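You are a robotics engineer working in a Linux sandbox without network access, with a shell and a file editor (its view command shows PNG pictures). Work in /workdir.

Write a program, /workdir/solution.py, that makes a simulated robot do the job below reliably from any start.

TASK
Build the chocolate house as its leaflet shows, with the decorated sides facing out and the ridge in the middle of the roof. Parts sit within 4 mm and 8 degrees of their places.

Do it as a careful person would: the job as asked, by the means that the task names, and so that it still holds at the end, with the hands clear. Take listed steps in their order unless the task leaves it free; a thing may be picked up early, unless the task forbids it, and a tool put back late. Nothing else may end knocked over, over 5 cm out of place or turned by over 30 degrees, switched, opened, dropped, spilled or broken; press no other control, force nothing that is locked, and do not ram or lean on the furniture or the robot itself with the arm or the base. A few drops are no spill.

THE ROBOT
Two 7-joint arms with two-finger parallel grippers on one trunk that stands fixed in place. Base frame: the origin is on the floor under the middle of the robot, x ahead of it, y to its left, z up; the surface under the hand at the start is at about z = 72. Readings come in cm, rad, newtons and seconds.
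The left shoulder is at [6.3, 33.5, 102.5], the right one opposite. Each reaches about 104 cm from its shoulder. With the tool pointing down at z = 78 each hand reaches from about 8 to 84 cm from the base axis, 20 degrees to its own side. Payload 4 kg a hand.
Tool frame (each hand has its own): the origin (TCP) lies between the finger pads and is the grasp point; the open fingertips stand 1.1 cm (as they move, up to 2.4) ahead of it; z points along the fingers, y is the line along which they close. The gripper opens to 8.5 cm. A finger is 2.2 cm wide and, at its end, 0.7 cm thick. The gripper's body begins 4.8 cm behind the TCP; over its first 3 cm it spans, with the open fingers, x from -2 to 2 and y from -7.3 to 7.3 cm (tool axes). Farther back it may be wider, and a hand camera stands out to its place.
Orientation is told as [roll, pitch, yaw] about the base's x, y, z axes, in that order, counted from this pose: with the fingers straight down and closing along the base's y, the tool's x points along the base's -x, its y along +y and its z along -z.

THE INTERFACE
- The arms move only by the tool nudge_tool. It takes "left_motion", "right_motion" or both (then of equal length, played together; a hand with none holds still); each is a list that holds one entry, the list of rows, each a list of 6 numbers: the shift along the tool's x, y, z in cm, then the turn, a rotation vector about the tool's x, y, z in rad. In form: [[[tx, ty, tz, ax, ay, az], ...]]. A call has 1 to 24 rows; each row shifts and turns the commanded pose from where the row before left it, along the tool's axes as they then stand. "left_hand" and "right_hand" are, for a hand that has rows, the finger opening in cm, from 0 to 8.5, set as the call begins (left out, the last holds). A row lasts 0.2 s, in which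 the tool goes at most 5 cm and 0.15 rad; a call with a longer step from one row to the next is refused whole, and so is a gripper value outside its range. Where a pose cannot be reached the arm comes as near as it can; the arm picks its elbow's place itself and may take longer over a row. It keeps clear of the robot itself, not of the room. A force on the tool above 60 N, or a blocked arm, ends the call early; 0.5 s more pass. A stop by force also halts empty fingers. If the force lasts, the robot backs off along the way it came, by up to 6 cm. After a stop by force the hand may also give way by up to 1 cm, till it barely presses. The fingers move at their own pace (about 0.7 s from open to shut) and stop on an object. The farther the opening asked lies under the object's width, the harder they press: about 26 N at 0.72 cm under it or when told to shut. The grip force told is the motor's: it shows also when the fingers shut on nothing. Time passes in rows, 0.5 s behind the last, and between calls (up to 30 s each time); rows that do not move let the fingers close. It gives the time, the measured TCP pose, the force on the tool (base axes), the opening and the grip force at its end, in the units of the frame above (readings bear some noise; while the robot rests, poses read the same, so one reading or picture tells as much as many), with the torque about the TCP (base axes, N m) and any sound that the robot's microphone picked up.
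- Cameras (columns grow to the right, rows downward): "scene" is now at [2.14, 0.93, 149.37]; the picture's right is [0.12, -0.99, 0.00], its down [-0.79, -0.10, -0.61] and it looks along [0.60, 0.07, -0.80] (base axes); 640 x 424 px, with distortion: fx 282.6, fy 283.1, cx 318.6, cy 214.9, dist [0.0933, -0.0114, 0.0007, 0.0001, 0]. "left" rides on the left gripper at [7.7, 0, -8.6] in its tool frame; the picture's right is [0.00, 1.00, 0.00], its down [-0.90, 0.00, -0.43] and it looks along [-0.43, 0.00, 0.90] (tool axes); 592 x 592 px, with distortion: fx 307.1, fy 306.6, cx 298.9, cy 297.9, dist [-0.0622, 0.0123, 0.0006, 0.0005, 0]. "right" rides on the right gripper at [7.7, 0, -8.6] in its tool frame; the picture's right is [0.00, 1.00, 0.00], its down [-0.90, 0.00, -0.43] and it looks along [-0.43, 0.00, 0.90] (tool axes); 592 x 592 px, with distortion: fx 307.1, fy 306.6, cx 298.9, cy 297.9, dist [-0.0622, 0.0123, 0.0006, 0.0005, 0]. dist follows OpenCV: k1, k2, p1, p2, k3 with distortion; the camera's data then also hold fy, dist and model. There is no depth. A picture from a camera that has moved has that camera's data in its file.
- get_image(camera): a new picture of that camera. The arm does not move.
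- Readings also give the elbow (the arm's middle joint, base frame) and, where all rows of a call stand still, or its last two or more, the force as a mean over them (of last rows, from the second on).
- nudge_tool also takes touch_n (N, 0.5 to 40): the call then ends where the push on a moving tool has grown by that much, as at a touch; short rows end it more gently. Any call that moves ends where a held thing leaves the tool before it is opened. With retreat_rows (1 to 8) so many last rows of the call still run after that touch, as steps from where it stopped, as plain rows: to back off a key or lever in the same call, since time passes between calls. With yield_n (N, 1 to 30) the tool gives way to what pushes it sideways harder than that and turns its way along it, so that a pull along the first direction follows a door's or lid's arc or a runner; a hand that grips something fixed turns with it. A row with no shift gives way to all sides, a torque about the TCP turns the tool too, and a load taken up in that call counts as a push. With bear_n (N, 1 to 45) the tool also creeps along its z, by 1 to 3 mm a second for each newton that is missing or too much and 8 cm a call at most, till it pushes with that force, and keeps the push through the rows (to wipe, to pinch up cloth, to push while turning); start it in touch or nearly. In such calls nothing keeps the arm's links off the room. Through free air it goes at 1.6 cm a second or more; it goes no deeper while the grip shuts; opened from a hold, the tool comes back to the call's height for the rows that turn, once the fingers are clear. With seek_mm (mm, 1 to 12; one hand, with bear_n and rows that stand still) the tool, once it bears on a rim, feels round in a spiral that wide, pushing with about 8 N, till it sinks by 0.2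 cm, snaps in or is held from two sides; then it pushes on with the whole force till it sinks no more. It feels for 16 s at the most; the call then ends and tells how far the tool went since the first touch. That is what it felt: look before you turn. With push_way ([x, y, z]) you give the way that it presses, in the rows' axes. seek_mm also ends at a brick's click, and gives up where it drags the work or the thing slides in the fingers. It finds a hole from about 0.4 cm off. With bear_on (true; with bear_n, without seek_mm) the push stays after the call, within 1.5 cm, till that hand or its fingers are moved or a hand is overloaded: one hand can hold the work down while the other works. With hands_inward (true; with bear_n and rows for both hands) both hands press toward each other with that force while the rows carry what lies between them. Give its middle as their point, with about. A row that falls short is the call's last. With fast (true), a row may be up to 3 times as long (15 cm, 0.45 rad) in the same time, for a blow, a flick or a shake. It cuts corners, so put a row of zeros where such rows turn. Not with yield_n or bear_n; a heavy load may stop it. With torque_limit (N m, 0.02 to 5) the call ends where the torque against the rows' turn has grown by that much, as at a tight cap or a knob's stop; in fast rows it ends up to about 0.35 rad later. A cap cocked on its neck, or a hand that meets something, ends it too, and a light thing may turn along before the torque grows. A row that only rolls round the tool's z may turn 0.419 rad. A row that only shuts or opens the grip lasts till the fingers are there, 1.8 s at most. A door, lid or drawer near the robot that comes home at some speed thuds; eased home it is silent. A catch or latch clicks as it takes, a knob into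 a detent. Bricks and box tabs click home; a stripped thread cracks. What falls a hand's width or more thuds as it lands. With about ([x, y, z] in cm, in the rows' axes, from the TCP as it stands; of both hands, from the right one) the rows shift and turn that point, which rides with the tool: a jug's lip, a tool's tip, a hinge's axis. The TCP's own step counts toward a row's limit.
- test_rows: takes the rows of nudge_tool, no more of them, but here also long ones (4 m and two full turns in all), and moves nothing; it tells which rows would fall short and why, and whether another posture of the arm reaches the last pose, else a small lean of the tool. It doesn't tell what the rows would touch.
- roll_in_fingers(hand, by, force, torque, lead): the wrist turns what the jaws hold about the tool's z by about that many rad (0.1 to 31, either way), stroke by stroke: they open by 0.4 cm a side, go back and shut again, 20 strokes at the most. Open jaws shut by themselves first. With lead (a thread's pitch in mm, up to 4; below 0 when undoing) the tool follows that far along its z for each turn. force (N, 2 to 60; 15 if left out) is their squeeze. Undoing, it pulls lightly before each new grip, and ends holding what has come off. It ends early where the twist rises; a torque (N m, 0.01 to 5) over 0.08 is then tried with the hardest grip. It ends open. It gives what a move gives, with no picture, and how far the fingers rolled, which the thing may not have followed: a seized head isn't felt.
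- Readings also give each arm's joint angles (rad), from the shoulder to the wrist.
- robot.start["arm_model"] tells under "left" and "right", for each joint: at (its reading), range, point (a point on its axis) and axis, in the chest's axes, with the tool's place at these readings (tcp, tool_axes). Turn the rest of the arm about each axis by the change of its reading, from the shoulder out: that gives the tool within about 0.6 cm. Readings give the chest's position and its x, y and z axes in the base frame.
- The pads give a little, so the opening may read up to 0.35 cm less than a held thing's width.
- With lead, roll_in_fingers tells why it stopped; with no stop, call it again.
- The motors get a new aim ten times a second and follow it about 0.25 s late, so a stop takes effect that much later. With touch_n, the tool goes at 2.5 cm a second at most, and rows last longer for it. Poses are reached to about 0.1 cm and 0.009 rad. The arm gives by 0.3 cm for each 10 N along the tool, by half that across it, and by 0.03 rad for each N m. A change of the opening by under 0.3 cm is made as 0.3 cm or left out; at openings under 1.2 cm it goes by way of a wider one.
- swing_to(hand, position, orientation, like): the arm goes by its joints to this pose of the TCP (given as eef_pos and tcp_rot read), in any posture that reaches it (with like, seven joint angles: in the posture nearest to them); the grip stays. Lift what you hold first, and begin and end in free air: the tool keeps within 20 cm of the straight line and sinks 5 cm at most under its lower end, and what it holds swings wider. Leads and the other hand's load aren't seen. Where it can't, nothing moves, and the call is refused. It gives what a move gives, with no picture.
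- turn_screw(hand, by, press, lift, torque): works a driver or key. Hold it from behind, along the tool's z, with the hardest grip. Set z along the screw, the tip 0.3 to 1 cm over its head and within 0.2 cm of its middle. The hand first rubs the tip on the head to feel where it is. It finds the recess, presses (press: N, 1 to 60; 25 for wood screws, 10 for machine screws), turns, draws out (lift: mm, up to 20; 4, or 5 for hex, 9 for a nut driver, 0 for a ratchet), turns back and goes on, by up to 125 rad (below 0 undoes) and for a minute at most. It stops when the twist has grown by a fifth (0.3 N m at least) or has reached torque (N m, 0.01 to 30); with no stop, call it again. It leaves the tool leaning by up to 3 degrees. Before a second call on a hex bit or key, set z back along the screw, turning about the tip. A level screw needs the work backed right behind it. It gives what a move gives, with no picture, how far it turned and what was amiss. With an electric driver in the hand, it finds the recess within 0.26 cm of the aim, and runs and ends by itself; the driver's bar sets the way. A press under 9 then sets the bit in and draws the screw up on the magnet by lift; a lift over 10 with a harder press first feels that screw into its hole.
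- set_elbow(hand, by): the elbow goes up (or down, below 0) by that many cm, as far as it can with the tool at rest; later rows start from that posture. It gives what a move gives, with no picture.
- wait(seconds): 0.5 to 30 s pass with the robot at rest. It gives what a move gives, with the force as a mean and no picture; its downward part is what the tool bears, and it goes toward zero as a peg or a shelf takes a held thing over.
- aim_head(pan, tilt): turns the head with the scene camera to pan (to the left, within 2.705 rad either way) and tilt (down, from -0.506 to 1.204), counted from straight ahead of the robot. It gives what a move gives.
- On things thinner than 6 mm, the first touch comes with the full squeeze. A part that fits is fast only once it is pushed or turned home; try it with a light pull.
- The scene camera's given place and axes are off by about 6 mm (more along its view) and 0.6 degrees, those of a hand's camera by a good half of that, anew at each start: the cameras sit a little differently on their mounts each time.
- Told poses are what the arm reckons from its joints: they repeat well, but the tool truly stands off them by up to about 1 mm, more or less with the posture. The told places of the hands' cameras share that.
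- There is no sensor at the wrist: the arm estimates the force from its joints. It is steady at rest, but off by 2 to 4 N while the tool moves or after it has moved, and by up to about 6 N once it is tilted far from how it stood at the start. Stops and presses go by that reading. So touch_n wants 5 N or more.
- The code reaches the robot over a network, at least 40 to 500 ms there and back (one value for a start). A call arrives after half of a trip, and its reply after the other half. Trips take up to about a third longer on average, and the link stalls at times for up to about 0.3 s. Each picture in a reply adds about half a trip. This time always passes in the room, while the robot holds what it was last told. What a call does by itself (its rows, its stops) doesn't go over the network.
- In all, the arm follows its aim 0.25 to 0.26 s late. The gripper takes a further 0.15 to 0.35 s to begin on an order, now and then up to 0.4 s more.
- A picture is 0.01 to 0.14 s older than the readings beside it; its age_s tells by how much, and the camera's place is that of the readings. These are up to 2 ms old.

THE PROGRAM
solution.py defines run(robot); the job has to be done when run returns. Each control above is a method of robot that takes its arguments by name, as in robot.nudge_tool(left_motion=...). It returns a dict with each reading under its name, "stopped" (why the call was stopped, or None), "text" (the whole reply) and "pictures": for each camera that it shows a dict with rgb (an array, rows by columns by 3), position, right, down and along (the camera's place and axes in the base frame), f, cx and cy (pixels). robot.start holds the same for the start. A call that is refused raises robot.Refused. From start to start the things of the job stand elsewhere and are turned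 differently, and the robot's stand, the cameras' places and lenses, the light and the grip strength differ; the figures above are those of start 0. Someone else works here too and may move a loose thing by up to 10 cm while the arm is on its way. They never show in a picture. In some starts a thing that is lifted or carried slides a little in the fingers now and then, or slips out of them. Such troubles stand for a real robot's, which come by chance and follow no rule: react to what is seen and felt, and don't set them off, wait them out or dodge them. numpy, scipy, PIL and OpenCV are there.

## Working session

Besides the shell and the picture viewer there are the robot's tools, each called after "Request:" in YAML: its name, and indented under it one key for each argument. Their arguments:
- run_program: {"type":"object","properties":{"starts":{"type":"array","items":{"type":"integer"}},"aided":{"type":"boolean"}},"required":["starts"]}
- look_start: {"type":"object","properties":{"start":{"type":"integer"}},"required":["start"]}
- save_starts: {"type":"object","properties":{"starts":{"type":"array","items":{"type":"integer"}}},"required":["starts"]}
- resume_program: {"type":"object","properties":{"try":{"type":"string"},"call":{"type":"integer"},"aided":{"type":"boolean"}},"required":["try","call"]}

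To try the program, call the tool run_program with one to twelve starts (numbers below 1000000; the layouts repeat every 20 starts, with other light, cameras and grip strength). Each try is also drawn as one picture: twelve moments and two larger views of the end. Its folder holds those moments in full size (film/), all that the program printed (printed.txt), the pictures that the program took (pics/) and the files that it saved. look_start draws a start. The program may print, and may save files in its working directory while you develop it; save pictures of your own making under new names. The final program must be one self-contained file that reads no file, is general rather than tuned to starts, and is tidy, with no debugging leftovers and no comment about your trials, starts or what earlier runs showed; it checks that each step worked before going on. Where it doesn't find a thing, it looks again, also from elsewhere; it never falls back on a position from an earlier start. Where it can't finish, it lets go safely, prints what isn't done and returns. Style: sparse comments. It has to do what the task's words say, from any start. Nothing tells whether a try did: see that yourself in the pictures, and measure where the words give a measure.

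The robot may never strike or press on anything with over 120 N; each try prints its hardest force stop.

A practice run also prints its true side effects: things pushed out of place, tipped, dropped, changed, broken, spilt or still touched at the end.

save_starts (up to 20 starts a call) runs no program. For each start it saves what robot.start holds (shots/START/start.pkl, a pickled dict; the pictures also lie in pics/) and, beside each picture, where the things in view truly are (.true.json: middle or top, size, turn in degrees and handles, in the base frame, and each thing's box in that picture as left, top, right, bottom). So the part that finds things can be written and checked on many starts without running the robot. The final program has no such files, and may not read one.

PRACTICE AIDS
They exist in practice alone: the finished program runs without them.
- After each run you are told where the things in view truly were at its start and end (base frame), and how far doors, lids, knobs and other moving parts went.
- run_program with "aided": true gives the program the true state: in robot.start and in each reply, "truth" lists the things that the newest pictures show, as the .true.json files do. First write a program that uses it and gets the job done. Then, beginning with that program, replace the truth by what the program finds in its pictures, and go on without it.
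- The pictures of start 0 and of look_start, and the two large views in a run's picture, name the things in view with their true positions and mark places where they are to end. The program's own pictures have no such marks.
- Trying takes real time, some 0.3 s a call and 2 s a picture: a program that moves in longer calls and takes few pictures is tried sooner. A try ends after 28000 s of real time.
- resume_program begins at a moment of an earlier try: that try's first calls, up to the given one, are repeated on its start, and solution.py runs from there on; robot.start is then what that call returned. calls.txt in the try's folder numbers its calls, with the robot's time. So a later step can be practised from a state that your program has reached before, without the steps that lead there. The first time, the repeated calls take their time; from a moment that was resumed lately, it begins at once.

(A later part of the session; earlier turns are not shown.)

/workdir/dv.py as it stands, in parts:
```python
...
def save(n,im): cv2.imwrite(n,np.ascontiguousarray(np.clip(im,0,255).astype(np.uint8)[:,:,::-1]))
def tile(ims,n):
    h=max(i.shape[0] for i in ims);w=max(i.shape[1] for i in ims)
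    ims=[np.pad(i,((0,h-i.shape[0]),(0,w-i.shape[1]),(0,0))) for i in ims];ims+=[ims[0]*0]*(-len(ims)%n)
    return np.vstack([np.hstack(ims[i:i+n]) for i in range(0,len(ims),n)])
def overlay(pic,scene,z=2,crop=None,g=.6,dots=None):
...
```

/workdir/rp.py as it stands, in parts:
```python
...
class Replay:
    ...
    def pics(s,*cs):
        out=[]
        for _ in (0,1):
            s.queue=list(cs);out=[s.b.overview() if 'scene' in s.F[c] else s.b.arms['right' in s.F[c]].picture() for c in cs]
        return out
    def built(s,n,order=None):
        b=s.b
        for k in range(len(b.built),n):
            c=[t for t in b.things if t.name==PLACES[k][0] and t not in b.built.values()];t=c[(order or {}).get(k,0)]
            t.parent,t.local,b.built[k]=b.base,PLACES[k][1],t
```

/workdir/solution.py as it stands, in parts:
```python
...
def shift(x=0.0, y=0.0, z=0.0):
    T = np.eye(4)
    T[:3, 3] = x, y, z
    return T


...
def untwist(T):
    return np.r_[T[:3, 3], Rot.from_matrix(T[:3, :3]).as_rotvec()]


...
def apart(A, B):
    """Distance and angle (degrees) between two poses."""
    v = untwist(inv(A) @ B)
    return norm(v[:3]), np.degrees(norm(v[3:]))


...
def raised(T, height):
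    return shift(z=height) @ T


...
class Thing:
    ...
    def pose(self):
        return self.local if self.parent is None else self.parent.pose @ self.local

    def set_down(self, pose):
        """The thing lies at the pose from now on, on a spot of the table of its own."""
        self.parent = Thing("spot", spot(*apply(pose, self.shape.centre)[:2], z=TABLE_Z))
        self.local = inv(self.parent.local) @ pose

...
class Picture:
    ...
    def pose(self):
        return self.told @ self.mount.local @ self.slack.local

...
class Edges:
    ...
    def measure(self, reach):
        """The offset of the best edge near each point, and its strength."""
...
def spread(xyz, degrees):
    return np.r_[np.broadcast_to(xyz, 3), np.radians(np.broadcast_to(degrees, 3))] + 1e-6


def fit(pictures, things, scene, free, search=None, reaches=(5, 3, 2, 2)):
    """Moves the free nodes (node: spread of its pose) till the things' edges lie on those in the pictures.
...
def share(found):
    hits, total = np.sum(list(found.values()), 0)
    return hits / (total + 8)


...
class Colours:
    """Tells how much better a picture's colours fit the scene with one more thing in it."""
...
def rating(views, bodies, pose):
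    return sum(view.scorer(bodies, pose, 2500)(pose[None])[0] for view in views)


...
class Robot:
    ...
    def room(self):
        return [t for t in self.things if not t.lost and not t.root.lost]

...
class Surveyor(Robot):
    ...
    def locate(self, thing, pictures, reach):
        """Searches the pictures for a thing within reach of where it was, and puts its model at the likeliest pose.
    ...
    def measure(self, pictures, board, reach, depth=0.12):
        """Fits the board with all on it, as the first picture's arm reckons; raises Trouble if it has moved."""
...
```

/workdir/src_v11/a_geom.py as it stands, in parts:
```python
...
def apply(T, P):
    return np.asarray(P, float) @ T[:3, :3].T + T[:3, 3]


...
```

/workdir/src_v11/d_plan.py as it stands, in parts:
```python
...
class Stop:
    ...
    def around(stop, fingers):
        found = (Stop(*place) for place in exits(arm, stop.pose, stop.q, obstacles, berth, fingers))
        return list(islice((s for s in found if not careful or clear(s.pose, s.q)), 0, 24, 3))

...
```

```bash
cd /workdir && cat rp.py; cat dv.py | head -40; cat mk.sh; cat src/z_dev.py | head -80
```

```text
# rebuild a Builder from the pictures of a clean run
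from dv import *
class Replay:
    def __init__(s,name):
        d='runs/'+name;s.lay=int(name.split('start')[1])%20
        fs=[f for f in sorted(glob.glob(d+'/pics/*.png'),key=lambda p:int(os.path.basename(p).split('_')[0])) if not os.path.basename(f).startswith('000')]
        s.F=dict(zip([int(l.split()[0]) for l in open(d+'/calls.txt') if 'get_image' in l],fs))
        s.start=pickle.load(open(f'shots/{s.lay}/start.pkl','rb'));s.b=b=Builder(s);s.queue=list(s.F)
        b.clear_view=lambda:0;b.travel=b.park=lambda *a:0
        for t in b.things:
            if t.lost:b.find(t)
        for a in b.arms:b.calibrate(a)
        for a in b.arms:s.put_arm(a,a.parked)
        b.calibrate_head()
    def put_arm(s,a,T):
        a.hand.local=T;a.joints=a.solve(T)[0][0]
        for link,M in zip(a.links,a.forward(a.joints[None])[1][0,[2,4]]): link.local=M
    def aim_head(s,**k):
        for a in s.b.arms:s.put_arm(a,a.parked)
    def get_image(s,camera):
        f=s.F[s.queue.pop(0)];assert camera in f,(camera,f)
        j=json.load(open(f[:-4]+'.json'));j['rgb']=cv2.imread(f)[:,:,::-1]
        for a in s.b.arms:
            if a.side==camera:s.put_arm(a,Picture(j).told@inv(a.camera))
        return dict(pictures={camera:j})
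    def pics(s,*cs):
        out=[]
        for _ in (0,1):
            s.queue=list(cs);out=[s.b.overview() if 'scene' in s.F[c] else s.b.arms['right' in s.F[c]].picture() for c in cs]
        return out
    def built(s,n,order=None):
        b=s.b
        for k in range(len(b.built),n):
            c=[t for t in b.things if t.name==PLACES[k][0] and t not in b.built.values()];t=c[(order or {}).get(k,0)]
            t.parent,t.local,b.built[k]=b.base,PLACES[k][1],t
import pickle, json, time, os
for f in sorted(os.listdir('/workdir/src')):
    if f[0] in 'abcdefg' and f.endswith('.py'): exec(compile(open('/workdir/src/'+f).read(),f,'exec'))
Robot.scene=lambda s:s.room()
np.set_printoptions(precision=2,suppress=True,linewidth=180)
def loadp(p,mount=None):
    o=pickle.load(open(p,'rb')); pic=Picture(list(o['pictures'].values())[0],mount); pic.o=o; pic.cam=list(o['pictures'])[0]; return pic
def save(n,im): cv2.imwrite(n,np.ascontiguousarray(np.clip(im,0,255).astype(np.uint8)[:,:,::-1]))
def tile(ims,n):
    h=max(i.shape[0] for i in ims);w=max(i.shape[1] for i in ims)
    ims=[np.pad(i,((0,h-i.shape[0]),(0,w-i.shape[1]),(0,0))) for i in ims];ims+=[ims[0]*0]*(-len(ims)%n)
    return np.vstack([np.hstack(ims[i:i+n]) for i in range(0,len(ims),n)])
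def overlay(pic,scene,z=2,crop=None,g=.6,dots=None):
    H,W=pic.rgb.shape[:2];x0,y0,x1,y1=crop or (0,0,W,H)
    U,V=np.meshgrid(x0+(np.arange(int((x1-x0)*z))+.5)/z-.5,y0+(np.arange(int((y1-y0)*z))+.5)/z-.5);px=np.stack([U,V],-1)
    im=(np.clip(pic.sample(px),0,255)/255)**g*255
    if scene:
        idx,d,m,up=trace([(t.shape,t.pose) for t in scene],pic.pose[:3,3],pic.rays(px))
        L=(idx*100+m).reshape(U.shape);e=np.zeros(U.shape,bool);e[:-1]|=L[1:]!=L[:-1];e[:,:-1]|=L[:,1:]!=L[:,:-1]
        im[e]=im[e]*.3+np.array([0,255,255])*.7
    im=np.ascontiguousarray(im)
    if dots is not None:
        off,st=dots.measure(2)
        for p,o,s in zip(dots.pixels,off,st):
            cv2.circle(im,(int((p[0]-x0+.5)*z),int((p[1]-y0+.5)*z)),1,(0,255,0) if abs(o)<1 and s>3 else (255,0,0),-1)
    return im
def around(pic,P,r):
    c=pic.project(np.array(P,float));return (int(c[0]-r),int(c[1]-r),int(c[0]+r),int(c[1]+r))
def world(truth):
    S=[]
    for t in truth:
        n=t['name'].replace('chocolate ','').replace('house ','')
        if n in('base','wall holder','roof holder','ridge','leaflet'):
            h=Thing(n,spot(*t['centre'][:2],t['yaw'],72-SHAPES[n].low[2]));S.append(h)
            S+=[Thing(k,spot(x,y),h) for k,x,y in STOCK.get(n,[])]
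    return S
def alltruth(i):
    th={}
    for c in ['scene','left','right']:
        for t in json.load(open(f'/workdir/shots/{i}/pics/000_{c}.true.json'))['things']: th[(t['name'],tuple(t['centre']))]=t
#!/bin/bash
cd /workdir
if [ "$1" = final ]; then cat src/[a-g]*.py > solution.py; else cat src/[a-g]*.py src/z_dev.py > solution.py; fi
python3 -m py_compile solution.py && wc -l solution.py

# ---- DEV
import pickle as _pk, time as _tm, traceback as _tb, io as _io
np.set_printoptions(precision=2, suppress=True, linewidth=200)
_D = dict(npic=0, nfit=0, ncall=0, t=0, truth=None, b=None)
_log = open("log.txt", "w")
def LOG(*a):
    print("[%d %.0fs]" % (_D["ncall"], _D["t"]), *a, file=_log, flush=True)
_CL = ("Shape", "Thing", "Picture", "Arm", "Builder", "Grip", "Seat", "Plan")
def _plain(o, memo):
    if id(o) in memo: return memo[id(o)]
    if isinstance(o, Shape):
        for n, s in SHAPES.items():
            if s is o: return ("@shape", n)
        if hasattr(o, "key"): return ("@gripper", o.key)
    if isinstance(o, (_Robot, Colours)): return None
    if type(o).__name__ in _CL:
        r = memo[id(o)] = {"@": type(o).__name__}
        for k, v in o.__dict__.items():
            r[k] = ("@rgb", o.idx) if k == "rgb" else None if k.startswith("_") else _plain(v, memo)
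        return r
    if isinstance(o, dict): return {"@dict": [(_plain(k, memo), _plain(v, memo)) for k, v in o.items()]}
    if isinstance(o, set): return {"@set": [_plain(v, memo) for v in o]}
    if isinstance(o, (list, tuple)): return [_plain(v, memo) for v in o]
    return None if callable(o) else o
_snaps = open("snaps.pkl", "wb")
def SNAP(tag, **k):
    _D["nfit"] += 1
    _pk.dump((_D["nfit"], tag, _plain(dict(k, call=_D["ncall"]), {})), _snaps); _snaps.flush()
    return _D["nfit"]
_g0 = gripper
def gripper(o):
    s = _g0(o); s.key = o; return s
_pi = Picture.__init__
def _pinit(self, data, *a):
    _pi(self, data, *a); self.idx = _D["npic"]
Picture.__init__ = _pinit
_rng = np.random.default_rng(); _dropped = set(); _said = []
NDROP = 0
_w = np.array([.7, .7, 1, 1, 1.5, 1.3, 1.3, 1, 1.2, 1.2, 1, 1]); DROP_AT = set(_rng.choice(12, NDROP, False, _w / _w.sum()))
MODES = ["hover", "hover", "early"]; MISPLACE = [0.9] * int(NDROP and _rng.random() < .4)
def _maybe_drop(s, n, k):
    b = _D["b"]; arm = next((a for a in b.arms if a.held and a.side + "_motion" in k), None) if n == "nudge_tool" else None
    if not arm or len(b.built) not in DROP_AT: return None
    key = arm.side + "_motion"; rows = k[key][0]; mode = _D.setdefault(("mode", len(b.built)), _rng.choice(MODES))
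    if mode == "travel" and (not _D.get("trav") or len(rows) < 6 or "touch_n" in k): return None
    if mode == "hover" and (k.get("touch_n") != 9 or len(rows) < 4): return None
    if mode == "early" and len(rows) < 3: return None
    DROP_AT.discard(len(b.built)); i = int(_rng.integers(1, len(rows)))
    s.r.nudge_tool(**{key: [rows[:i]]}); s.r.nudge_tool(**{key: [rows[i:i + 1 + 2 * (mode == "travel")]], arm.side + "_hand": min(8.5, arm.width + 1.4)})
    if mode != "travel":
        s.r.nudge_tool(**{key: [[list(arm.pose[2, :3] * 1.5) + [0, 0, 0]] * 3]}); _D["ncall"] += 1
    o = s.r.nudge_tool(**{key: [[[0] * 6] * 4], arm.side + "_hand": 0}); _D["ncall"] += 2
    o["stopped"] = "DEV DROP"; _D["forced"] = 1; print("[%d] DROP" % _D["ncall"], mode, arm.held.name, end="; ")
    return o
def _misplace(s, p):
    if p.part.name == "ridge" and MISPLACE: p.seat.local = p.seat.local @ shift(y=MISPLACE.pop()); print("MISPLACE", end="; ")
class _Robot:
    def __init__(s, r): s.r = r; s.start = r.start; s.Refused = r.Refused
    def __getattr__(s, n):
        def f(**k):
            try: o = _maybe_drop(s, n, k) or getattr(s.r, n)(**k)
            except s.Refused as e:
                LOG("  REFUSED", n, e); raise
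            _D["ncall"] += 1; _D["t"] = o.get("time", _D["t"])
            if n == "get_image":
                _D["npic"] += 1
                if "truth" in o: _D["truth"] = o["truth"]; SNAP("truth", idx=_D["npic"], truth=repr(o["truth"]))
            else:
                for arm in _D["b"].arms:
                    h = arm.side
                    if h + "_motion" in k or k.get("hand") == h:
                        e = ""
                        if h + "_motion" in k:
                            T = arm.pose
                            for r in k[h + "_motion"][0]: T = T @ twist(r)
                            R = Rot.from_euler("xyz", o[h + "_tcp_rot"]).as_matrix() @ DOWN
                            e = "d %s err %s %.1f" % (T[:3, 3] - arm.pose[:3, 3], o[h + "_eef_pos"] - T[:3, 3], apart(T, frame(R))[1])
                        snd = [l for l in o.get("text", "").split("\n") if "sound" in l or "heard" in l]
                        LOG("   ", n[:5], h[0], len(k[h + "_motion"][0]) if h + "_motion" in k else "", np.array(o[h + "_eef_pos"]), e, "q", np.array(o[h + "_joint angles"]), "w", o[h + "_width"], "F", o[h + "_ft_force"], (o["stopped"] or "")[:110], *snd)
```

```bash
cd /workdir && grep -n "^def \|^class " solution.py | sed -n 1,140p | tr '\n' ' '; echo; sed -n '/^def postures/,/^def /p;/^def niches/,/^def /p;/^def scan/,/^def /p;/^def rating/,/^def /p' solution.py; sed -n '/^class Colours/,/^def /p' solution.py; sed -n '354,470p' runs/049_start1968/calls.txt | awk '{printf "%s:%s:%s ",$1,$2,substr($4,1,4)}'; cat g65.py | head -50
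```

```text
25:class Trouble(Exception): 29:class Stuck(Exception): 35:def shift(x=0.0, y=0.0, z=0.0): 41:def frame(R, p=(0, 0, 0)): 47:def turn(axis, degrees): 51:def spot(x, y, yaw=0.0, z=0.0): 55:def twist(v): 59:def untwist(T): 63:def apply(T, P): 67:def undone(poses): 74:def spread_over(poses, P): 79:def apart(A, B): 85:def near(A, B, distance, degrees): 89:def first(items): 93:def unit(V): 97:def raised(T, height): 101:def between(A, B, count): 112:class Shape: 166:def box(material, xs, ys, zs): 170:def sheet(material, outline, ys=(-0.3, 0.3)): 174:def mirrored(outline): 178:def lathe(material, profile, sides=16, x=0.0, y=0.0, squash=1.0): 183:def slot(x, y, length, width=0.7): 187:def tab(material, length): 192:def heart(material, tip, size): 197:def windows(x, half, zs): 268:def flipped(name, axis): 274:def propped(degrees): 279:def postures(shape, fallen): 286:def fingertip(opening): 292:def gripper(opening): 313:class Thing: 348:def trace(bodies, origin, rays): 364:def gap(a, poses, b, B, limit): 374:def clearance(bodies, obstacles, limit): 395:def shaded(material, normal): 399:class Picture: 442:class Edges: 509:def spread(xyz, degrees): 513:def fit(pictures, things, scene, free, search=None, reaches=(5, 3, 2, 2)): 552:def share(found): 557:def agreement(pictures, part, scene, expected): 574:def refit(pictures, part, node, scene, close, wide): 604:def coarse_search(edges, J, active): 626:def grooves_in_front(pictures, slab, scene): 644:def tone(rgb): 650:def likelihood(tones, material, normal, white): 661:def exposure(rgb, bare): 676:class Colours: 745:def rating(views, bodies, pose): 749:def scan(views, bodies, groups, sway): 778:def limb(a, b, radius): 783:class Arm: 921:class Grip: 958:def pad_contact(shape, grip): 970:def tips(name, closing, middle, ahead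, cost, fallen): 986:def grips(name, fallen=False): 1002:def best_few(name, count, usable): 1012:def free_grips(part, obstacles): 1022:def top_grips(name): 1028:def takeovers(name, hold, width): 1033:class Seat: 1054:def seats(base, place, leans=(0,)): 1064:def spare_seats(part, things): 1075:def niches(part, base, things): 1082:def effort(arm, poses): 1092:def squeeze_cost(arm, T, beyond, grip, q, obstacles): 1104:def cheapest(bounds, extra): 1117:def meetings(arm, obstacles): 1131:def beside(part, thing): 1136:def runs_into(part, poses, thing): 1141:def covered(part, things): 1146:class Plan: 1210:class Push: 1235:def best_push(arms, part, things, view): 1269:def ghosts(bodies): 1273:def exits(arm, T, q, obstacles, berth, opening=None, height=0.0): 1289:def sweep(arm, start, q0, end, q1): 1299:class Stop: 1306:def within_reach(arm, poses, like): 1310:def short_ways(arm, start, outs, ins, end): 1318:def careful_ways(arm, start, outs, ins, end, edge): 1338:def route(arm, goal, q, obstacles, opening=None, edge=None): 1367:def viewpoints(arm, target, distances, elevations): 1378:class Robot: 1480:def level(node): 1487:def enough(thing): 1492:class Surveyor(Robot): 1728:def sits(part, pose, rest): 1738:class Builder(Surveyor): 2086:def run(robot): 
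def postures(shape, fallen):
    """Ways in which a thing can be on a flat top, with its middle over the origin."""
    ups = [up for up in product((-1, 0, 1), repeat=3) if 0 < np.abs(up).sum() < 3] if fallen else [Z]
    turns = [frame(Rot.align_vectors(Z, unit(np.array(up)))[0].as_matrix()) for up in ups]
    return [shift(*-apply(T, shape.centre)[:2], -apply(T, shape.corners)[:, 2].min()) @ T for T in turns]


def fingertip(opening):
def rating(views, bodies, pose):
    return sum(view.scorer(bodies, pose, 2500)(pose[None])[0] for view in views)


def scan(views, bodies, groups, sway):
def scan(views, bodies, groups, sway):
    """The poses at which the bodies best explain the colours, with their scores. The search begins with the groups
    of like-turned poses and then lets the best of them sway by about so much."""
    def rate(pose, count):
        scorers = [view.scorer(bodies, pose, count) for view in views]
        return lambda poses: sum(score(poses) for score in scorers)

    found = []
    for poses in groups:
        scores = rate(poses[len(poses) // 2], 120)(poses)
        found += [(scores[k], poses[k]) for k in np.argsort(-scores)[:12]]
    centre, best, rng = bodies[0][0].centre, [], np.random.default_rng(0)
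    for _, T in sorted(found, key=lambda f: -f[0]):
        if len(best) < 10 and not any(near(T @ shift(*centre), B @ shift(*centre), 4, 40) for B in best):
            best.append(T)
    found = []
    for T in best:
        for count, width in ((300, 1), (300, 0.7), (800, 0.4), (1500, 0.2)):
            score = rate(T, count)
            for _ in range(3):
                pivot = shift(*apply(T, centre))
                tries = np.array([T] + [pivot @ twist(v) @ inv(pivot) @ T for v in rng.normal(size=(40, 6)) * sway * width])
                scores = score(tries)
                T = tries[scores.argmax()]
        found.append((scores.max(), T))
    return sorted(found, key=lambda f: -f[0])

# ---------------------------------------------------------------- arms

def limb(a, b, radius):
def niches(part, base, things):
    """The poses in which the part would rest in the house or in a holder, where no other is."""
    found = [seat for place, (name, _) in enumerate(PLACES) if name == part.name for seat in seats(base, place) if not seat.cost]
    poses = [seat.board.pose @ seat.rest for seat in found + spare_seats(part, things)]
    return [T for T in poses if all(norm(apply(T, part.shape.centre) - t.middle) > 2 for t in things)]


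def effort(arm, poses):
class Colours:
    """Tells how much better a picture's colours fit the scene with one more thing in it."""

    def __init__(self, picture, scene):
        self.picture, self.eye = picture, picture.pose[:3, 3]
        rgb = cv2.GaussianBlur(picture.rgb, (0, 0), 0.7)
        rows, columns = np.indices(rgb.shape[:2])
        grid = np.stack([columns, rows], -1)[::3, ::3] + 1.0
        _, self.depth, material, normal = (a.reshape(*grid.shape[:2], *a.shape[1:])[rows // 3, columns // 3]
                                           for a in picture.meets(scene, picture.rays(grid)))
        self.bare = material == TABLE
        table, gain = exposure(rgb, self.bare)
        self.tones, self.white = tone(rgb * gain), 255 * gain
        cells = tuple(np.moveaxis((self.tones - self.tones.min((0, 1))).astype(int), -1, 0))
        counts = np.zeros([c.max() + 1 for c in cells])
        np.add.at(counts, cells, 1 / rows.size)
        glare = self.bare * np.clip(np.maximum(rgb[..., 1] * gain[1] - 195, rgb.min(2) - 215) / 30, 0, 1)
        self.foreign = self.bare & ~table & (glare < 0.5)
        self.plain = (0.3 * gaussian_filter(counts, 0.7)[cells] + 0.0005 + 0.02 * glare + 0.015 * (material == PAPER)
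                      + 0.7 * likelihood(self.tones, material, normal, self.white) * (material < ROBOT))
        self.gains, self.known = np.zeros((len(LIT), 3, *rows.shape), np.float32), set()

    def strange(self, P, most=0.2):
        """Whether clutter or the floor shows under the points, in place of the table or the known things."""
        pixels = np.rint(self.picture.project(P * (1, 1, 0) + TABLE_Z * Z)).astype(int)
        return not self.picture.shows(pixels).all() or self.foreign[pixels[:, 1], pixels[:, 0]].mean() > most

    def front_edge(self, point):
        """The x at which the table ends between the point and the robot."""
        ends = [next((x for x in np.arange(point[0] - 10, 10, -1) if self.strange(np.linspace((x - 5, y, 0), (x, y, 0), 6), 0.9)), 10)
                for y in point[1] + np.arange(-12, 13, 4)]
        return np.median(ends)

    def discount(self, earlier):
        """Explains away the clutter that an earlier view from the same place shows alike."""
        if near(self.picture.told, earlier.picture.told, 0.3, 0.3):
            self.plain += 0.1 * (earlier.bare & (norm(self.tones - earlier.tones, axis=-1) < 1))

    def scorer(self, bodies, pose, count):
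        """A function that rates poses, near the given one, of the (shape, local pose) bodies."""
        corners = np.vstack([apply(pose @ T, shape.corners) for shape, T in bodies]) - self.eye
        ahead = unit(corners.mean(0))
        axes = np.linalg.svd(corners - np.outer(corners @ ahead, ahead), False)[2][:2]
        flat = corners @ axes.T / np.maximum(corners @ ahead, 3)[:, None]
        cell = np.sqrt(np.ptp(flat, axis=0).prod() / count)
        grid = np.stack(np.meshgrid(*(np.arange(a + cell / 2, b + cell / 2, cell) for a, b in zip(flat.min(0), flat.max(0)))), -1)
        rays = unit(ahead + grid.reshape(-1, 2) @ axes)
        hits = trace([(shape, pose @ T) for shape, T in bodies], self.eye, rays)
        rays, _, depth, material, normal = (a[hits[0] >= 0] for a in (rays, *hits))
        points, facing = apply(inv(pose), self.eye + rays * depth[:, None]), normal @ pose[:3, :3]
        area = (cell * depth) ** 2 / np.maximum(0.15, -(rays * normal).sum(1))
        for kind, up in product(set(material) - self.known, range(3)):
            odds = likelihood(self.tones, kind, up / 2 * Z, self.white) / self.plain
            self.gains[kind, up] = np.log(0.12 + 0.88 * odds).clip(None, 2.5)
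        self.known.update(material)

        def score(poses):
            turned = poses[:, :3, :3].transpose(0, 2, 1)
            P, N = points @ turned + poses[:, None, :3, 3], facing @ turned
            pixels, distance = self.picture.project(P), norm(P - self.eye, axis=2)
            shown = self.picture.shows(pixels, 0)
            at = tuple(np.moveaxis(np.rint(pixels * shown[..., None]).astype(int)[..., ::-1], -1, 0))
            weight = area * np.maximum(0, ((self.eye - P) * N).sum(2)) / distance * (shown & (distance < self.depth[at] + 0.6))
            gain = self.gains[(material, np.rint(2 * N[..., 2].clip(0, 1)).astype(int), *at)]
            return (weight * gain * ((self.eye[2] - TABLE_Z) / distance) ** 2).sum(1)

        return score


def rating(views, bodies, pose):
354:794.1:nudg 355:795.3:nudg 356:795.5:get_ 357:799.1:nudg 358:800.7:wait 359:801.7:nudg 360:805.3:nudg 361:806.3:nudg 362:811.5:nudg 363:812.6:aim_ 364:812.7:get_ 365:827.1:nudg 366:827.2:get_ 367:835.3:nudg 368:835.4:get_ 369:852.4:nudg 370:852.5:get_ 371:877.3:nudg 372:880.5:nudg 373:880.7:get_ 374:902.0:nudg 375:902.1:get_ 376:920.6:nudg 377:926.0:nudg 378:930.1:nudg 379:931.3:aim_ 380:931.5:get_ 381:938.1:nudg 382:938.2:get_ 383:943.7:nudg 384:943.9:get_ 385:961.9:nudg 386:966.1:nudg 387:968.8:swin 388:968.9:get_ 389:993.2:nudg 390:995.8:nudg 391:995.9:get_ 392:1017.8:nudg 393:1021.0:swin 394:1021.1:get_ 395:1039.7:nudg 396:1044.5:nudg 397:1045.9:aim_ 398:1046.0:get_ 399:1078.5:nudg 400:1078.7:get_ 401:1084.6:nudg 402:1084.7:get_ 403:1101.4:nudg 404:1104.0:swin 405:1104.1:get_ 406:1118.3:nudg 407:1125.2:nudg 408:1129.9:nudg 409:1130.0:get_ 410:1131.2:nudg 411:1133.4:nudg 412:1133.6:get_ 413:1134.7:nudg 414:1138.1:nudg 415:1139.0:nudg 416:1144.5:nudg 417:1148.7:nudg 418:1149.9:aim_ 419:1150.1:get_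 420:1151.9:aim_ 421:1152.1:get_ 422:1165.9:nudg 423:1166.0:get_ 424:1174.5:nudg 425:1175.3:nudg 426:1175.5:get_ 427:1186.0:nudg 428:1186.1:get_ 429:1198.9:nudg 430:1200.1:nudg 431:1207.0:nudg 432:1211.2:nudg 433:1211.4:get_ 434:1212.8:nudg 435:1215.0:nudg 436:1215.1:get_ 437:1217.7:nudg 438:1219.7:nudg 439:1220.9:nudg 440:1221.1:get_ 441:1224.7:nudg 442:1230.1:nudg 443:1233.0:nudg 444:1236.2:nudg 445:1236.3:get_ 446:1236.5:get_ 447:1242.5:nudg 448:1242.7:get_ 449:1242.9:get_ 450:1246.9:nudg 451:1248.9:nudg 452:1249.0:get_ 453:1249.2:get_ 454:1254.4:nudg 455:1256.2:nudg 456:1256.3:get_ 457:1256.5:get_ 458:1261.6:nudg 459:1267.0:nudg 460:1270.6:nudg 461:1271.9:get_ 462:1274.6:nudg 463:1278.7:nudg 464:1278.8:get_ 465:1281.2:nudg 466:1282.4:nudg 467:1282.5:get_ 468:1286.5:nudg 469:1292.0:nudg 470:1293.2:nudg from dv import *
import re
N=0;low=[]
for d in sorted(glob.glob('runs/0[123]*/snaps.pkl')):
    L=open(d[:-9]+'log.txt').read();i=L.find('MOUNT right')
    ns=[int(x) for x in re.findall(r'LOCATE#(\d+)',L[i:])] if i>0 else []
    if not ns: continue
    r=Run('/workdir/'+d[:-10])
    for n in ns:
        k=r.get(n);b,t=k['b'],k['thing']
        if t.name not in PINCHES or k['pictures'][-1].idx not in r.truth: continue
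        was=[x for x in r.truth[k['pictures'][-1].idx] if x['name'].endswith(t.name) and not any(norm(o.middle-x['centre'])<.45 for o in b.room() if o is not t)]
        for x in was:
            for o in b.room():
                if o.name==t.name and o is not t:
                    m=norm([np.cross(unit(o.middle-p.pose[:3,3]),x['centre']-o.middle) for p in k['pictures']]);N+=1
                    if m<2: low.append((d[5:-10],n,t.name,len(k['pictures']),round(float(m),1)))
print(N,low)
```

```bash
cd /workdir && cat > g70.py <<'E'
from rp import *
r=Replay('049_start1968');b=r.b
r.built(10)
ims=[]
for c in (353,366,368,373,382,409,412,423,426,428):
    p=r.pics(c)[0]
    f=[t for t in b.things if t.name=='fence'][0]
    ims.append(overlay(p,None,2,around(p,f.middle,85),g=1.5))
save('v/a.png',tile(ims,5))
print([c for c in r.F if c>420])
E
OMP_NUM_THREADS=1 python3 g70.py
```

```text
[421, 423, 426, 428, 433, 436, 440, 445, 446, 448, 449, 452, 453, 456, 457, 461, 464, 467, 472, 473, 475, 476, 479, 480, 483, 484, 492, 495]
```

View /workdir/v/a.png

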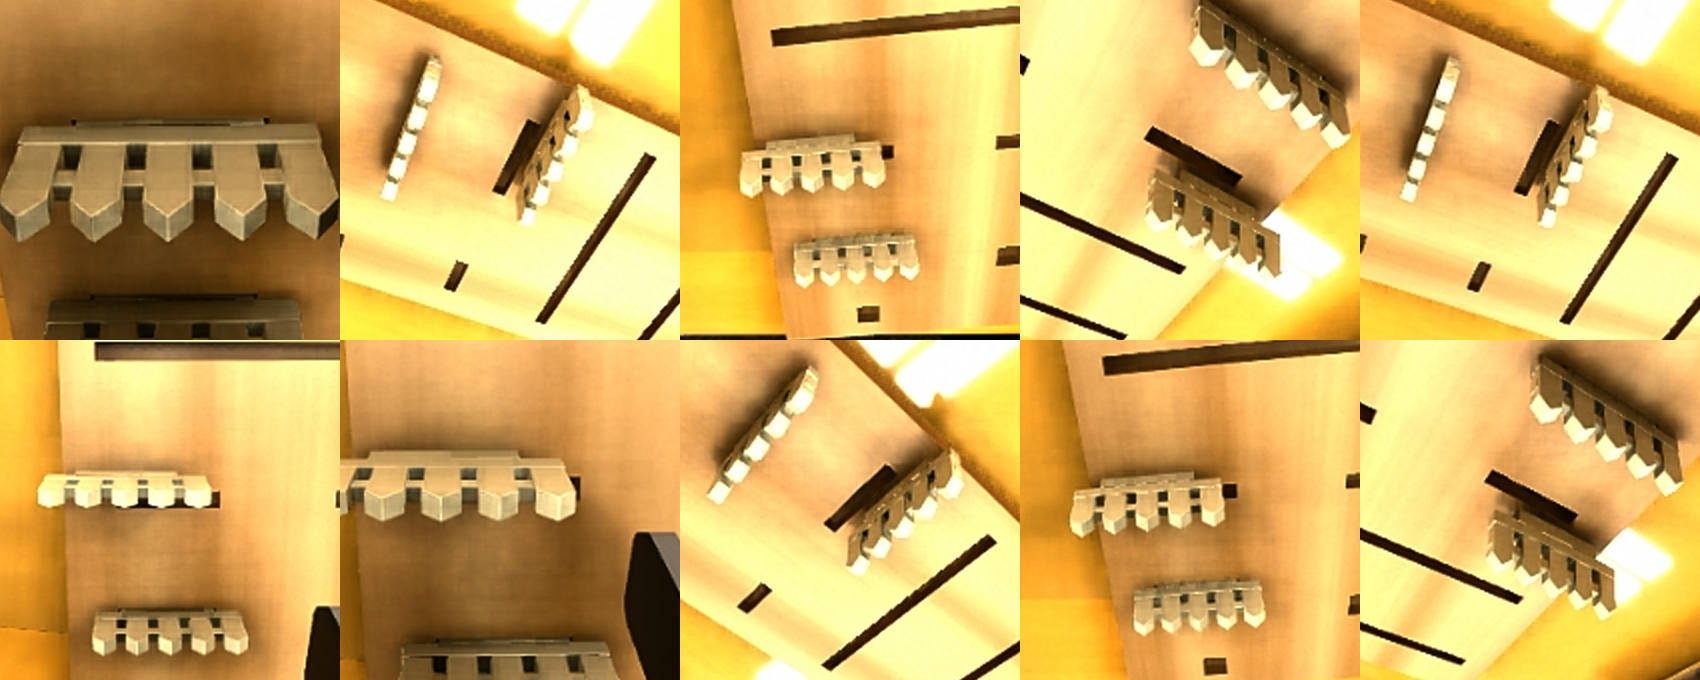

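```bash
cd /workdir && cat > g71.py <<'E'
from rp import *
import dv
r=Replay('049_start1968');b=r.b
r.built(10)
f=[t for t in b.things if t.name=='fence'][0];H=f.parent;slotp=f.pose
f.lost=True
P=r.pics(423,426,428)
b.measure(P[:1],H,.5)
slotp=f.pose
f.set_down(slotp@shift(-1.3,1,.7))
for sp in (spread(.6,8),spread(.3,4),spread(.2,3)):
    print(share(fit(P,[f],b.room()+[f],{f:sp},[f])),untwist(inv(slotp)@f.pose))
true=f.pose
ims=[overlay(p,b.room()+[f],2,around(p,f.middle,85),g=1.5) for p in P]
save('v/a.png',tile(ims,3))
for cs in ((364,),(366,),(366,368),(366,368,370),(368,370,373),(380,),(382,),(382,384),(382,384,388),(400,402,405),(423,),(423,426),(423,426,428)):
    P=r.pics(*cs);V=[Colours(p,b.room()) for p in P]
    f.set_down(true);e=share(fit(P,[f],b.room()+[f],{f:spread(.4,5)},[f]));tr=[round(float(rating([v],[(f.shape,np.eye(4))],f.pose)),1) for v in V]
    f.set_down(raised(slotp,1.5));t=time.time();g=b.locate(f,P,16)
    print(cs,'true: edges %.2f'%e,tr,'| found edges %.2f'%g,'off',np.round(apart(f.pose@shift(*f.shape.centre),true@shift(*f.shape.centre)),1),[round(float(rating([v],[(f.shape,np.eye(4))],f.pose)),1) for v in V],'%.0fs'%(time.time()-t),flush=True)
E
OMP_NUM_THREADS=1 python3 g71.py; sed -n '395,441p;644,675p' solution.py; grep -n "LIT\b" solution.py | head; sed -n '/^LIT/,/^$/p' solution.py
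```

```text
0.6051502145922747 [-1.7   0.02  0.92 -0.33  0.   -0.04]
0.6221198156682027 [-1.65 -0.01  0.95 -0.35 -0.   -0.  ]
0.625 [-1.65 -0.01  0.95 -0.35 -0.   -0.  ]
(364,) true: edges 0.72 [-3.0] | found edges 0.81 off [  1.2 176.7] [8.0] 5s
(366,) true: edges 0.57 [-5.7] | found edges 0.57 off [ 14.4 168.8] [16.4] 5s
(366, 368) true: edges 0.62 [-5.8, 3.0] | found edges 0.54 off [17.1 98.5] [4.7, 20.1] 10s
(366, 368, 370) true: edges 0.63 [-5.7, 3.1, 0.6] | found edges 0.57 off [  1.6 179. ] [2.4, 2.9, 0.1] 16s
(368, 370, 373) true: edges 0.57 [3.9, 0.7, -2.6] | found edges 0.53 off [  1.7 178.5] [2.4, -0.3, 3.7] 16s
(380,) true: edges 0.66 [-2.5] | found edges 0.79 off [  1. 178.] [10.8] 5s
(382,) true: edges 0.58 [-3.7] | found edges 0.56 off [ 14.4 162.3] [15.0] 6s
(382, 384) true: edges 0.65 [-3.7, 1.6] | found edges 0.59 off [ 14.2 165.5] [16.3, 5.8] 12s
(382, 384, 388) true: edges 0.60 [-3.7, 1.9, 1.7] | found edges 0.63 off [13.6 81.7] [2.6, 7.9, 11.8] 16s
(400, 402, 405) true: edges 0.60 [0.3, 6.5, -7.3] | found edges 0.55 off [ 1.3 14.7] [0.8, 4.8, 7.7] 16s
(423,) true: edges 0.61 [-1.5] | found edges 0.36 off [  3.5 135.8] [11.4] 5s
(423, 426) true: edges 0.69 [-1.6, 5.5] | found edges 0.50 off [16.7 86. ] [4.4, 22.1] 11s
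(423, 426, 428) true: edges 0.63 [-1.7, 6.4, 0.7] | found edges 0.82 off [ 0.6 22.8] [8.2, 12.7, 12.0] 16s
def shaded(material, normal):
    return SHADED[material] + (LIT - SHADED)[material] * np.clip(normal[..., 2:], 0, 1)


class Picture:
    """A picture with its camera, and the robot's (shape, pose) bodies as they stood for it.
    Mount and slack are the corrections of the camera's told pose."""

    def __init__(self, data, mount=None, bodies=()):
        self.bodies = bodies
        self.rgb = np.asarray(data["rgb"], np.float32)
        self.focal = np.array([data["f"], data.get("fy", data["f"])])
        self.centre = np.array([data["cx"], data["cy"]])
        self.dist = np.array(data.get("dist", [0] * 5), float)
        axes = Rot.from_matrix(np.array([data["right"], data["down"], data["along"]]).T).as_matrix()
        self.told = frame(axes, data["position"])
        self.mount = mount or Thing("mount", np.eye(4))
        self.slack = Thing("slack", np.eye(4))

    @property
    def pose(self):
        return self.told @ self.mount.local @ self.slack.local

    def project(self, P):
        T = self.pose
        C = (P - T[:3, 3]) @ T[:3, :3]
        x, y = np.moveaxis(np.clip(C[..., :2] / np.maximum(C[..., 2:], 1e-3), -1.6, 1.6), -1, 0)
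        k1, k2, p1, p2, k3 = self.dist
        r = x * x + y * y
        g = 1 + r * (k1 + r * (k2 + r * k3))
        return np.stack([x * g + 2 * p1 * x * y + p2 * (r + 2 * x * x),
                         y * g + p1 * (r + 2 * y * y) + 2 * p2 * x * y], -1) * self.focal + self.centre

    def rays(self, pixels):
        xy = cv2.undistortPoints(((pixels - self.centre) / self.focal).reshape(-1, 1, 2), np.eye(3), self.dist)[:, 0]
        return unit(np.c_[xy, np.ones(len(xy))] @ self.pose[:3, :3].T)

    def meets(self, scene, rays):
        return trace([*((t.shape, t.pose) for t in scene), *self.bodies], self.pose[:3, 3], rays)

    def shows(self, pixels, margin=3):
        return ((pixels > margin) & (pixels < np.array(self.rgb.shape[1::-1]) - 1 - margin)).all(-1)

    def sample(self, pixels):
        return cv2.remap(self.rgb, pixels.astype(np.float32), None, cv2.INTER_CUBIC, borderMode=cv2.BORDER_REPLICATE)


def tone(rgb):
    """Brightness and two hues of the colours, in units of their usual scatter."""
    r, g, b = np.moveaxis(np.log(np.maximum(rgb, 0) + 20), -1, 0)
    return np.stack([(r + g) / 0.36, (r - g) / 0.045, (g - b) / 0.17], -1)


def likelihood(tones, material, normal, white):
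    """How likely the tones are for the material, which may lie in shadow, mirror the lamps or be too dark for the camera.
    No colour can show brighter than white."""
    shadow, total = 0.3 * (tone(LIT) - tone(SHADED))[material], 0
    stretch = 1 + (shadow ** 2).sum(-1)
    for weight, gloss in ((0.04, 0), (0.015, 0.012), (0.01, 0.04), (0.012, -0.002)):
        off = tones - tone(np.minimum(white, 255 * ((shaded(material, normal) / 255) ** 2.2 + gloss).clip(0) ** (1 / 2.2)))
        total = total + weight / (1 + ((off ** 2).sum(-1) - (off * shadow).sum(-1) ** 2 / stretch) / 5) ** 4
    return total / np.sqrt(stretch)


def exposure(rgb, bare):
    """Which of the bare pixels show the table, and the gains that give it its usual colour. Its red may be burnt out."""
    burnt, gain = rgb[..., 0] > 250, np.ones(3)
    for scatter in ((5, 3, 3), (3.5, 2, 2)):
        off = (tone(rgb * gain) - tone(LIT[TABLE])) / scatter
        off[burnt, 1] = off[burnt, 1].clip(0)
        table = bare & (norm(off, axis=-1) < 1)
        if table.sum() > 200:
            gain[:] = LIT[TABLE, 1] / np.median(rgb[table, 1])
        red, green, _ = (rgb[table & ~burnt] / LIT[TABLE]).T
        if len(red) > 200:
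            gain[0] *= np.median(green / red)
    return table, gain


386:LIT, SHADED = np.array([
396:    return SHADED[material] + (LIT - SHADED)[material] * np.clip(normal[..., 2:], 0, 1)
653:    shadow, total = 0.3 * (tone(LIT) - tone(SHADED))[material], 0
665:        off = (tone(rgb * gain) - tone(LIT[TABLE])) / scatter
669:            gain[:] = LIT[TABLE, 1] / np.median(rgb[table, 1])
670:        red, green, _ = (rgb[table & ~burnt] / LIT[TABLE]).T
696:        self.gains, self.known = np.zeros((len(LIT), 3, *rows.shape), np.float32), set()
LIT, SHADED = np.array([
    [(200, 155, 68), (135, 98, 28)], [(52, 29, 15), (38, 18, 2)], [(125, 78, 42), (70, 36, 2)],
    [(128, 80, 45), (68, 36, 2)], [(50, 26, 5), (35, 18, 2)], [(195, 160, 55), (125, 95, 15)],
    [(168, 137, 98), (105, 70, 16)], [(222, 214, 188), (105, 88, 55)], [(88, 113, 20), (62, 72, 8)],
    [(205, 115, 130), (110, 40, 35)], [(215, 185, 105), (125, 97, 40)], [(205, 202, 192), (150, 143, 125)],
    [(18, 16, 12), (22, 17, 8)], [(100, 100, 100), (100, 100, 100)]], float).swapaxes(0, 1)
GAMMA = 1.3
```

```bash
cd /workdir && cat > g71.py <<'E'
from rp import *
import dv
r=Replay('049_start1968');b=r.b
r.built(10)
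f=[t for t in b.things if t.name=='fence'][0];H=f.parent;slotp=f.pose
f.lost=True
P=r.pics(423,426,428)
b.measure(P[:1],H,.5)
slotp=f.pose
f.set_down(raised(slotp,1.5));print(b.locate(f,P,5))
true=f.pose;print(untwist(inv(slotp)@true), H.shape.high, apply(inv(H.pose),f.middle))
s0=dv.scan
def sc(*a):
    o=s0(*a);print('    ',[(round(float(s),1),*(int(round(x*k)) for x,k in zip(apart(T@shift(*f.shape.centre),true@shift(*f.shape.centre)),(10,1)))) for s,T in o]);return o
dv.scan=sc
for cs in ((364,),(366,),(366,368),(366,368,370),(368,370,373),(380,),(382,),(382,384),(382,384,388),(400,402,405),(423,),(423,426),(423,426,428)):
    P=r.pics(*cs);V=[Colours(p,b.room()) for p in P]
    f.set_down(true);e=share(fit(P,[f],b.room()+[f],{f:spread(.4,5)},[f]));tr=[round(float(rating([v],[(f.shape,np.eye(4))],f.pose)),1) for v in V]
    f.set_down(raised(slotp,1.5));t=time.time();g=b.locate(f,P,16)
    print(cs,'true: edges %.2f'%e,tr,'| found edges %.2f'%g,'off',np.round(apart(f.pose@shift(*f.shape.centre),true@shift(*f.shape.centre)),1),[round(float(rating([v],[(f.shape,np.eye(4))],f.pose)),1) for v in V],'%.0fs'%(time.time()-t),flush=True)
E
OMP_NUM_THREADS=1 python3 g71.py
```

```text
0.8305084745762712
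[-1.71  1.01  0.84  0.04 -0.   -0.01] [ 7.5 14.   0. ] [-4.91 -0.44  1.94]
     [(12.1, 22, 19), (12.1, 8, 170), (11.5, 21, 167), (11.2, 11, 162), (11.0, 20, 167), (9.9, 13, 136), (9.7, 12, 155), (9.5, 32, 165), (9.3, 15, 61), (8.8, 33, 175)]
(364,) true: edges 0.68 [10.1] | found edges 0.81 off [  1.5 177.3] [8.0] 5s
     [(18.7, 144, 178), (15.5, 47, 131), (14.9, 49, 100), (14.8, 43, 167), (14.7, 43, 149), (13.9, 47, 89), (13.6, 54, 141), (12.4, 48, 82), (11.4, 46, 175), (11.1, 46, 88)]
(366,) true: edges 0.76 [3.2] | found edges 0.57 off [ 14.2 176.2] [16.4] 6s
     [(29.9, 163, 89), (28.9, 162, 99), (28.7, 165, 177), (27.1, 164, 155), (22.8, 168, 128), (20.4, 168, 121), (19.6, 111, 130), (19.3, 112, 116), (19.0, 106, 118), (14.1, 120, 175)]
(366, 368) true: edges 0.80 [2.3, 7.5] | found edges 0.54 off [ 16.6 103.1] [4.7, 20.1] 12s
     [(26.8, 102, 172), (25.6, 106, 107), (25.4, 110, 117), (25.2, 111, 128), (24.9, 114, 139), (24.9, 113, 135), (24.9, 111, 144), (24.5, 104, 103), (24.4, 104, 134), (23.9, 109, 139)]
(366, 368, 370) true: edges 0.78 [2.2, 7.4, -0.2] | found edges 0.57 off [  1.9 179. ] [2.4, 2.9, 0.1] 17s
     [(24.5, 102, 176), (23.5, 114, 156), (23.4, 107, 110), (23.2, 106, 105), (22.8, 102, 118), (22.3, 122, 107), (21.6, 103, 119), (19.8, 107, 142), (17.8, 104, 172), (17.3, 120, 133)]
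(368, 370, 373) true: edges 0.72 [7.5, -0.1, 10.8] | found edges 0.53 off [  1.9 178.5] [2.4, -0.3, 3.7] 17s
     [(17.7, 152, 140), (16.5, 135, 174), (16.4, 147, 138), (15.9, 152, 174), (15.9, 142, 142), (15.8, 142, 168), (15.6, 143, 73), (15.1, 144, 134), (15.0, 155, 108), (14.8, 148, 65)]
(380,) true: edges 0.62 [11.7] | found edges 0.79 off [  1.4 177.9] [10.8] 5s
     [(18.2, 145, 179), (17.7, 145, 179), (14.6, 23, 149), (14.3, 20, 110), (13.4, 16, 85), (13.2, 39, 176), (12.7, 23, 94), (12.6, 17, 167), (11.2, 24, 63), (10.7, 29, 130)]
(382,) true: edges 0.75 [4.0] | found edges 0.56 off [ 14.3 179.7] [15.0] 6s
     [(26.5, 144, 152), (23.3, 31, 90), (22.8, 143, 168), (22.7, 32, 116), (20.6, 141, 151), (20.6, 146, 88), (18.3, 22, 153), (17.2, 15, 113), (15.9, 65, 176), (15.1, 60, 87)]
(382, 384) true: edges 0.70 [3.9, 3.5] | found edges 0.59 off [ 14.1 177. ] [16.3, 5.8] 12s
     [(29.7, 143, 168), (29.7, 142, 180), (29.0, 140, 83), (28.5, 142, 100), (27.9, 142, 81), (27.7, 142, 154), (26.9, 139, 149), (26.6, 142, 158), (26.5, 140, 147), (26.4, 140, 116)]
(382, 384, 388) true: edges 0.75 [4.0, 3.7, 13.6] | found edges 0.63 off [13.5 80.4] [2.6, 7.9, 11.8] 17s
     [(29.0, 85, 139), (28.6, 82, 87), (28.1, 87, 166), (26.9, 93, 138), (26.8, 92, 77), (26.2, 88, 167), (25.5, 113, 130), (24.9, 98, 107), (24.7, 115, 135), (22.2, 113, 133)]
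(400, 402, 405) true: edges 0.78 [0.2, 12.0, 6.9] | found edges 0.55 off [1.4 8.5] [0.8, 4.8, 7.7] 17s
     [(17.7, 61, 151), (16.9, 45, 110), (16.7, 46, 68), (16.6, 52, 91), (16.2, 50, 148), (16.0, 41, 156), (15.6, 44, 111), (14.8, 45, 169), (14.3, 20, 162), (13.7, 17, 151)]
(423,) true: edges 0.76 [8.1] | found edges 0.36 off [  4.  149.1] [11.4] 6s
     [(26.9, 161, 105), (26.1, 161, 90), (26.0, 165, 175), (25.9, 85, 177), (25.6, 109, 87), (25.0, 108, 127), (24.5, 110, 124), (24.1, 89, 88), (21.9, 105, 111), (19.7, 134, 143)]
(423, 426) true: edges 0.79 [6.8, 13.0] | found edges 0.50 off [16.3 87.7] [4.4, 22.1] 11s
     [(38.9, 164, 86), (38.1, 164, 92), (37.3, 151, 85), (37.3, 164, 176), (34.8, 4, 6), (34.6, 4, 179), (23.6, 108, 131), (22.0, 84, 89), (21.5, 103, 83), (21.4, 106, 121)]
(423, 426, 428) true: edges 0.82 [8.2, 12.7, 12.0] | found edges 0.82 off [0.  0.2] [8.2, 12.7, 12.0] 17s
```

```bash
cd /workdir && grep -l "LOCATE\|\.find(\|\.locate(" *.py | grep -v "final_\|solution" | xargs ls -t | head -12 | tr '\n' ' '; echo; sed -n '40,100p' dv.py; grep -n "LOCATE\|FIND\|find" src/z_dev.py; for d in runs/0*; do if [ -f $d/snaps.pkl ]; then n=$(awk '/MOUNT right/{f=1} f&&/LOCATE#/{c++} END{print c+0}' $d/log.txt); [ $n -gt 0 ] && echo -n "$(basename $d):$n:$(ls $d/pics 2>/dev/null| wc -l) "; fi; done; df -h . | tail -1
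```

```text
g71.py g65.py g64.py x_drop.py b11.py b10.py b9.py g34.py rp.py b7.py b6.py g25.py 
        for t in json.load(open(f'/workdir/shots/{i}/pics/000_{c}.true.json'))['things']: th[(t['name'],tuple(t['centre']))]=t
    return list(th.values())
def handthing(st,h,w=None):
    g=Thing('hand',frame(Rot.from_euler('xyz',st[h+'_tcp_rot']).as_matrix()@DOWN,st[h+'_eef_pos']));g.shape=gripper(round(min(8.5,st[h+'_width']),1));return g

import glob,ast
class Run:
    def __init__(s,name):
        s.dir=name if name[0]=='/' else sorted(glob.glob(f'/workdir/runs/{name}*'))[0];s.snaps={};s.truth={}
        f=open(s.dir+'/snaps.pkl','rb')
        while True:
            try:n,tag,d=pickle.load(f)
            except Exception:break
            s.snaps[n]=(tag,d)
            if tag=='truth':
                d=dict(d['@dict']);s.truth[d['idx']]=ast.literal_eval(d['truth'])
        s.files=[p for p in sorted(glob.glob(s.dir+'/pics/*.png'),key=lambda p:int(os.path.basename(p).split('_')[0])) if not os.path.basename(p).startswith('000')]
    def rgb(s,i): return cv2.imread(s.files[i-1])[:,:,::-1].astype(np.float32)
    def pic(s,i):
        d=json.load(open(s.files[i-1][:-4]+'.json'));d['rgb']=s.rgb(i);p=Picture(d);p.idx=i;return p
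    def get(s,n):
        memo={}
        def un(o):
            if isinstance(o,tuple) and o and isinstance(o[0],str) and o[0][0]=='@':
                return SHAPES[o[1]] if o[0]=='@shape' else gripper(o[1]) if o[0]=='@gripper' else (s.rgb(o[1]) if o[1] else np.zeros((592,592,3),np.float32))
            if isinstance(o,dict):
                if id(o) in memo:return memo[id(o)]
                if '@set' in o:return {un(v) for v in o['@set']}
                if '@dict' in o:return {un(k):un(v) for k,v in o['@dict']}
                r=memo[id(o)]=object.__new__(globals()[o['@']])
                for k,v in o.items():
                    if k!='@':r.__dict__[k]=un(v)
                return r
            if isinstance(o,list):return [un(v) for v in o]
            return o
        k=un(s.snaps[n][1])
        for p in k.get('pictures',[]):
            if not hasattr(p,'bodies'): p.bodies=k['b'].arms[0].both() if 'b' in k else ()
        for t in k['b'].things if 'b' in k else []: t.__dict__.setdefault('tried',[])
        return k
def vv(T):
    v=untwist(T);return "%s %s"%(v[:3],np.degrees(v[3:]).round(1))
def showfit(run,n,z=3,r=110,refit=True,full=False,g=.6):
    k=run.get(n);k.pop('call',0);st={x:x.local for x in k['free']}
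    if refit:
        f=fit(**k);print(n,[(t.name,int(a),int(b)) for t,(a,b) in f.items() if b],[(x.name,vv(inv(st[x])@x.local)) for x in st])
    t=k['things'][0];ims=[]
    for p in k['pictures']:
        crop=None if full else around(p,apply(t.pose,t.shape.centre),r)
        ims.append(overlay(p,k['scene'],z,crop,g,Edges(p,k['things'],k['scene'])))
    return ims

def true_leaflet(b,name):
    L=next(t for t in b.things if t.name=='leaflet');T=[x for x in alltruth(int(name.split('start')[1])%20) if 'leaflet' in x['name']]
    L.berth=1.0
    if T: L.local=spot(*T[0]['centre'][:2],T[0]['yaw'],72)
    else: L.local=shift(-1)@L.local@turn('z',180*(L.local[0,1]<0))
140:_wrap(Builder, "locate", lambda s, t, p, reach: SNAP("locate", b=s, thing=t, pictures=p, reach=reach), lambda c, r, dt, s, t, p, reach: LOG("LOCATE#%d %.1fs" % (c, dt), t.name, "%.2f" % r, t.middle, t.pose[:3, 1], _truth(t)))
141:_wrap(Builder, "find", None, lambda c, r, dt, s, t: LOG("FOUND", t.name, t.middle, t.pose[:3, 1], t.pose[:3, 2], _truth(t)))
008_start9:1:0 009_start16:3:0 012_start20:3:0 012_start23:4:0 012_start24:14:0 012_start25:3:0 012_start26:4:0 012_start27:6:0 013_start34:8:0 014_start39:8:318 015_start46:21:414 015_start47:16:260 015_start48:12:324 015_start49:16:152 015_start50:16:414 015_start51:16:502 015_start52:12:354 015_start53:25:368 015_start54:12:362 015_start55:20:232 017_start56:12:386 017_start57:20:302 017_start58:12:330 017_start59:16:362 017_start60:27:588 017_start61:16:348 017_start62:4:150 017_start63:16:90 018_start65:1:274 018_start66:5:290 018_start69:4:294 018_start71:8:324 018_start72:4:298 022_start302:8:306 022_start309:1:280 022_start312:8:314 022_start315:4:318 029_start688:12:204 030_start55:9:314 030_start65:9:326 030_start69:21:356 030_start71:62:660 030_start72:13:338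 030_start73:9:304 034_start65:5:332 034_start842:4:332 034_start968:8:344 /dev/vda        252G   19G   63G  24% /
```

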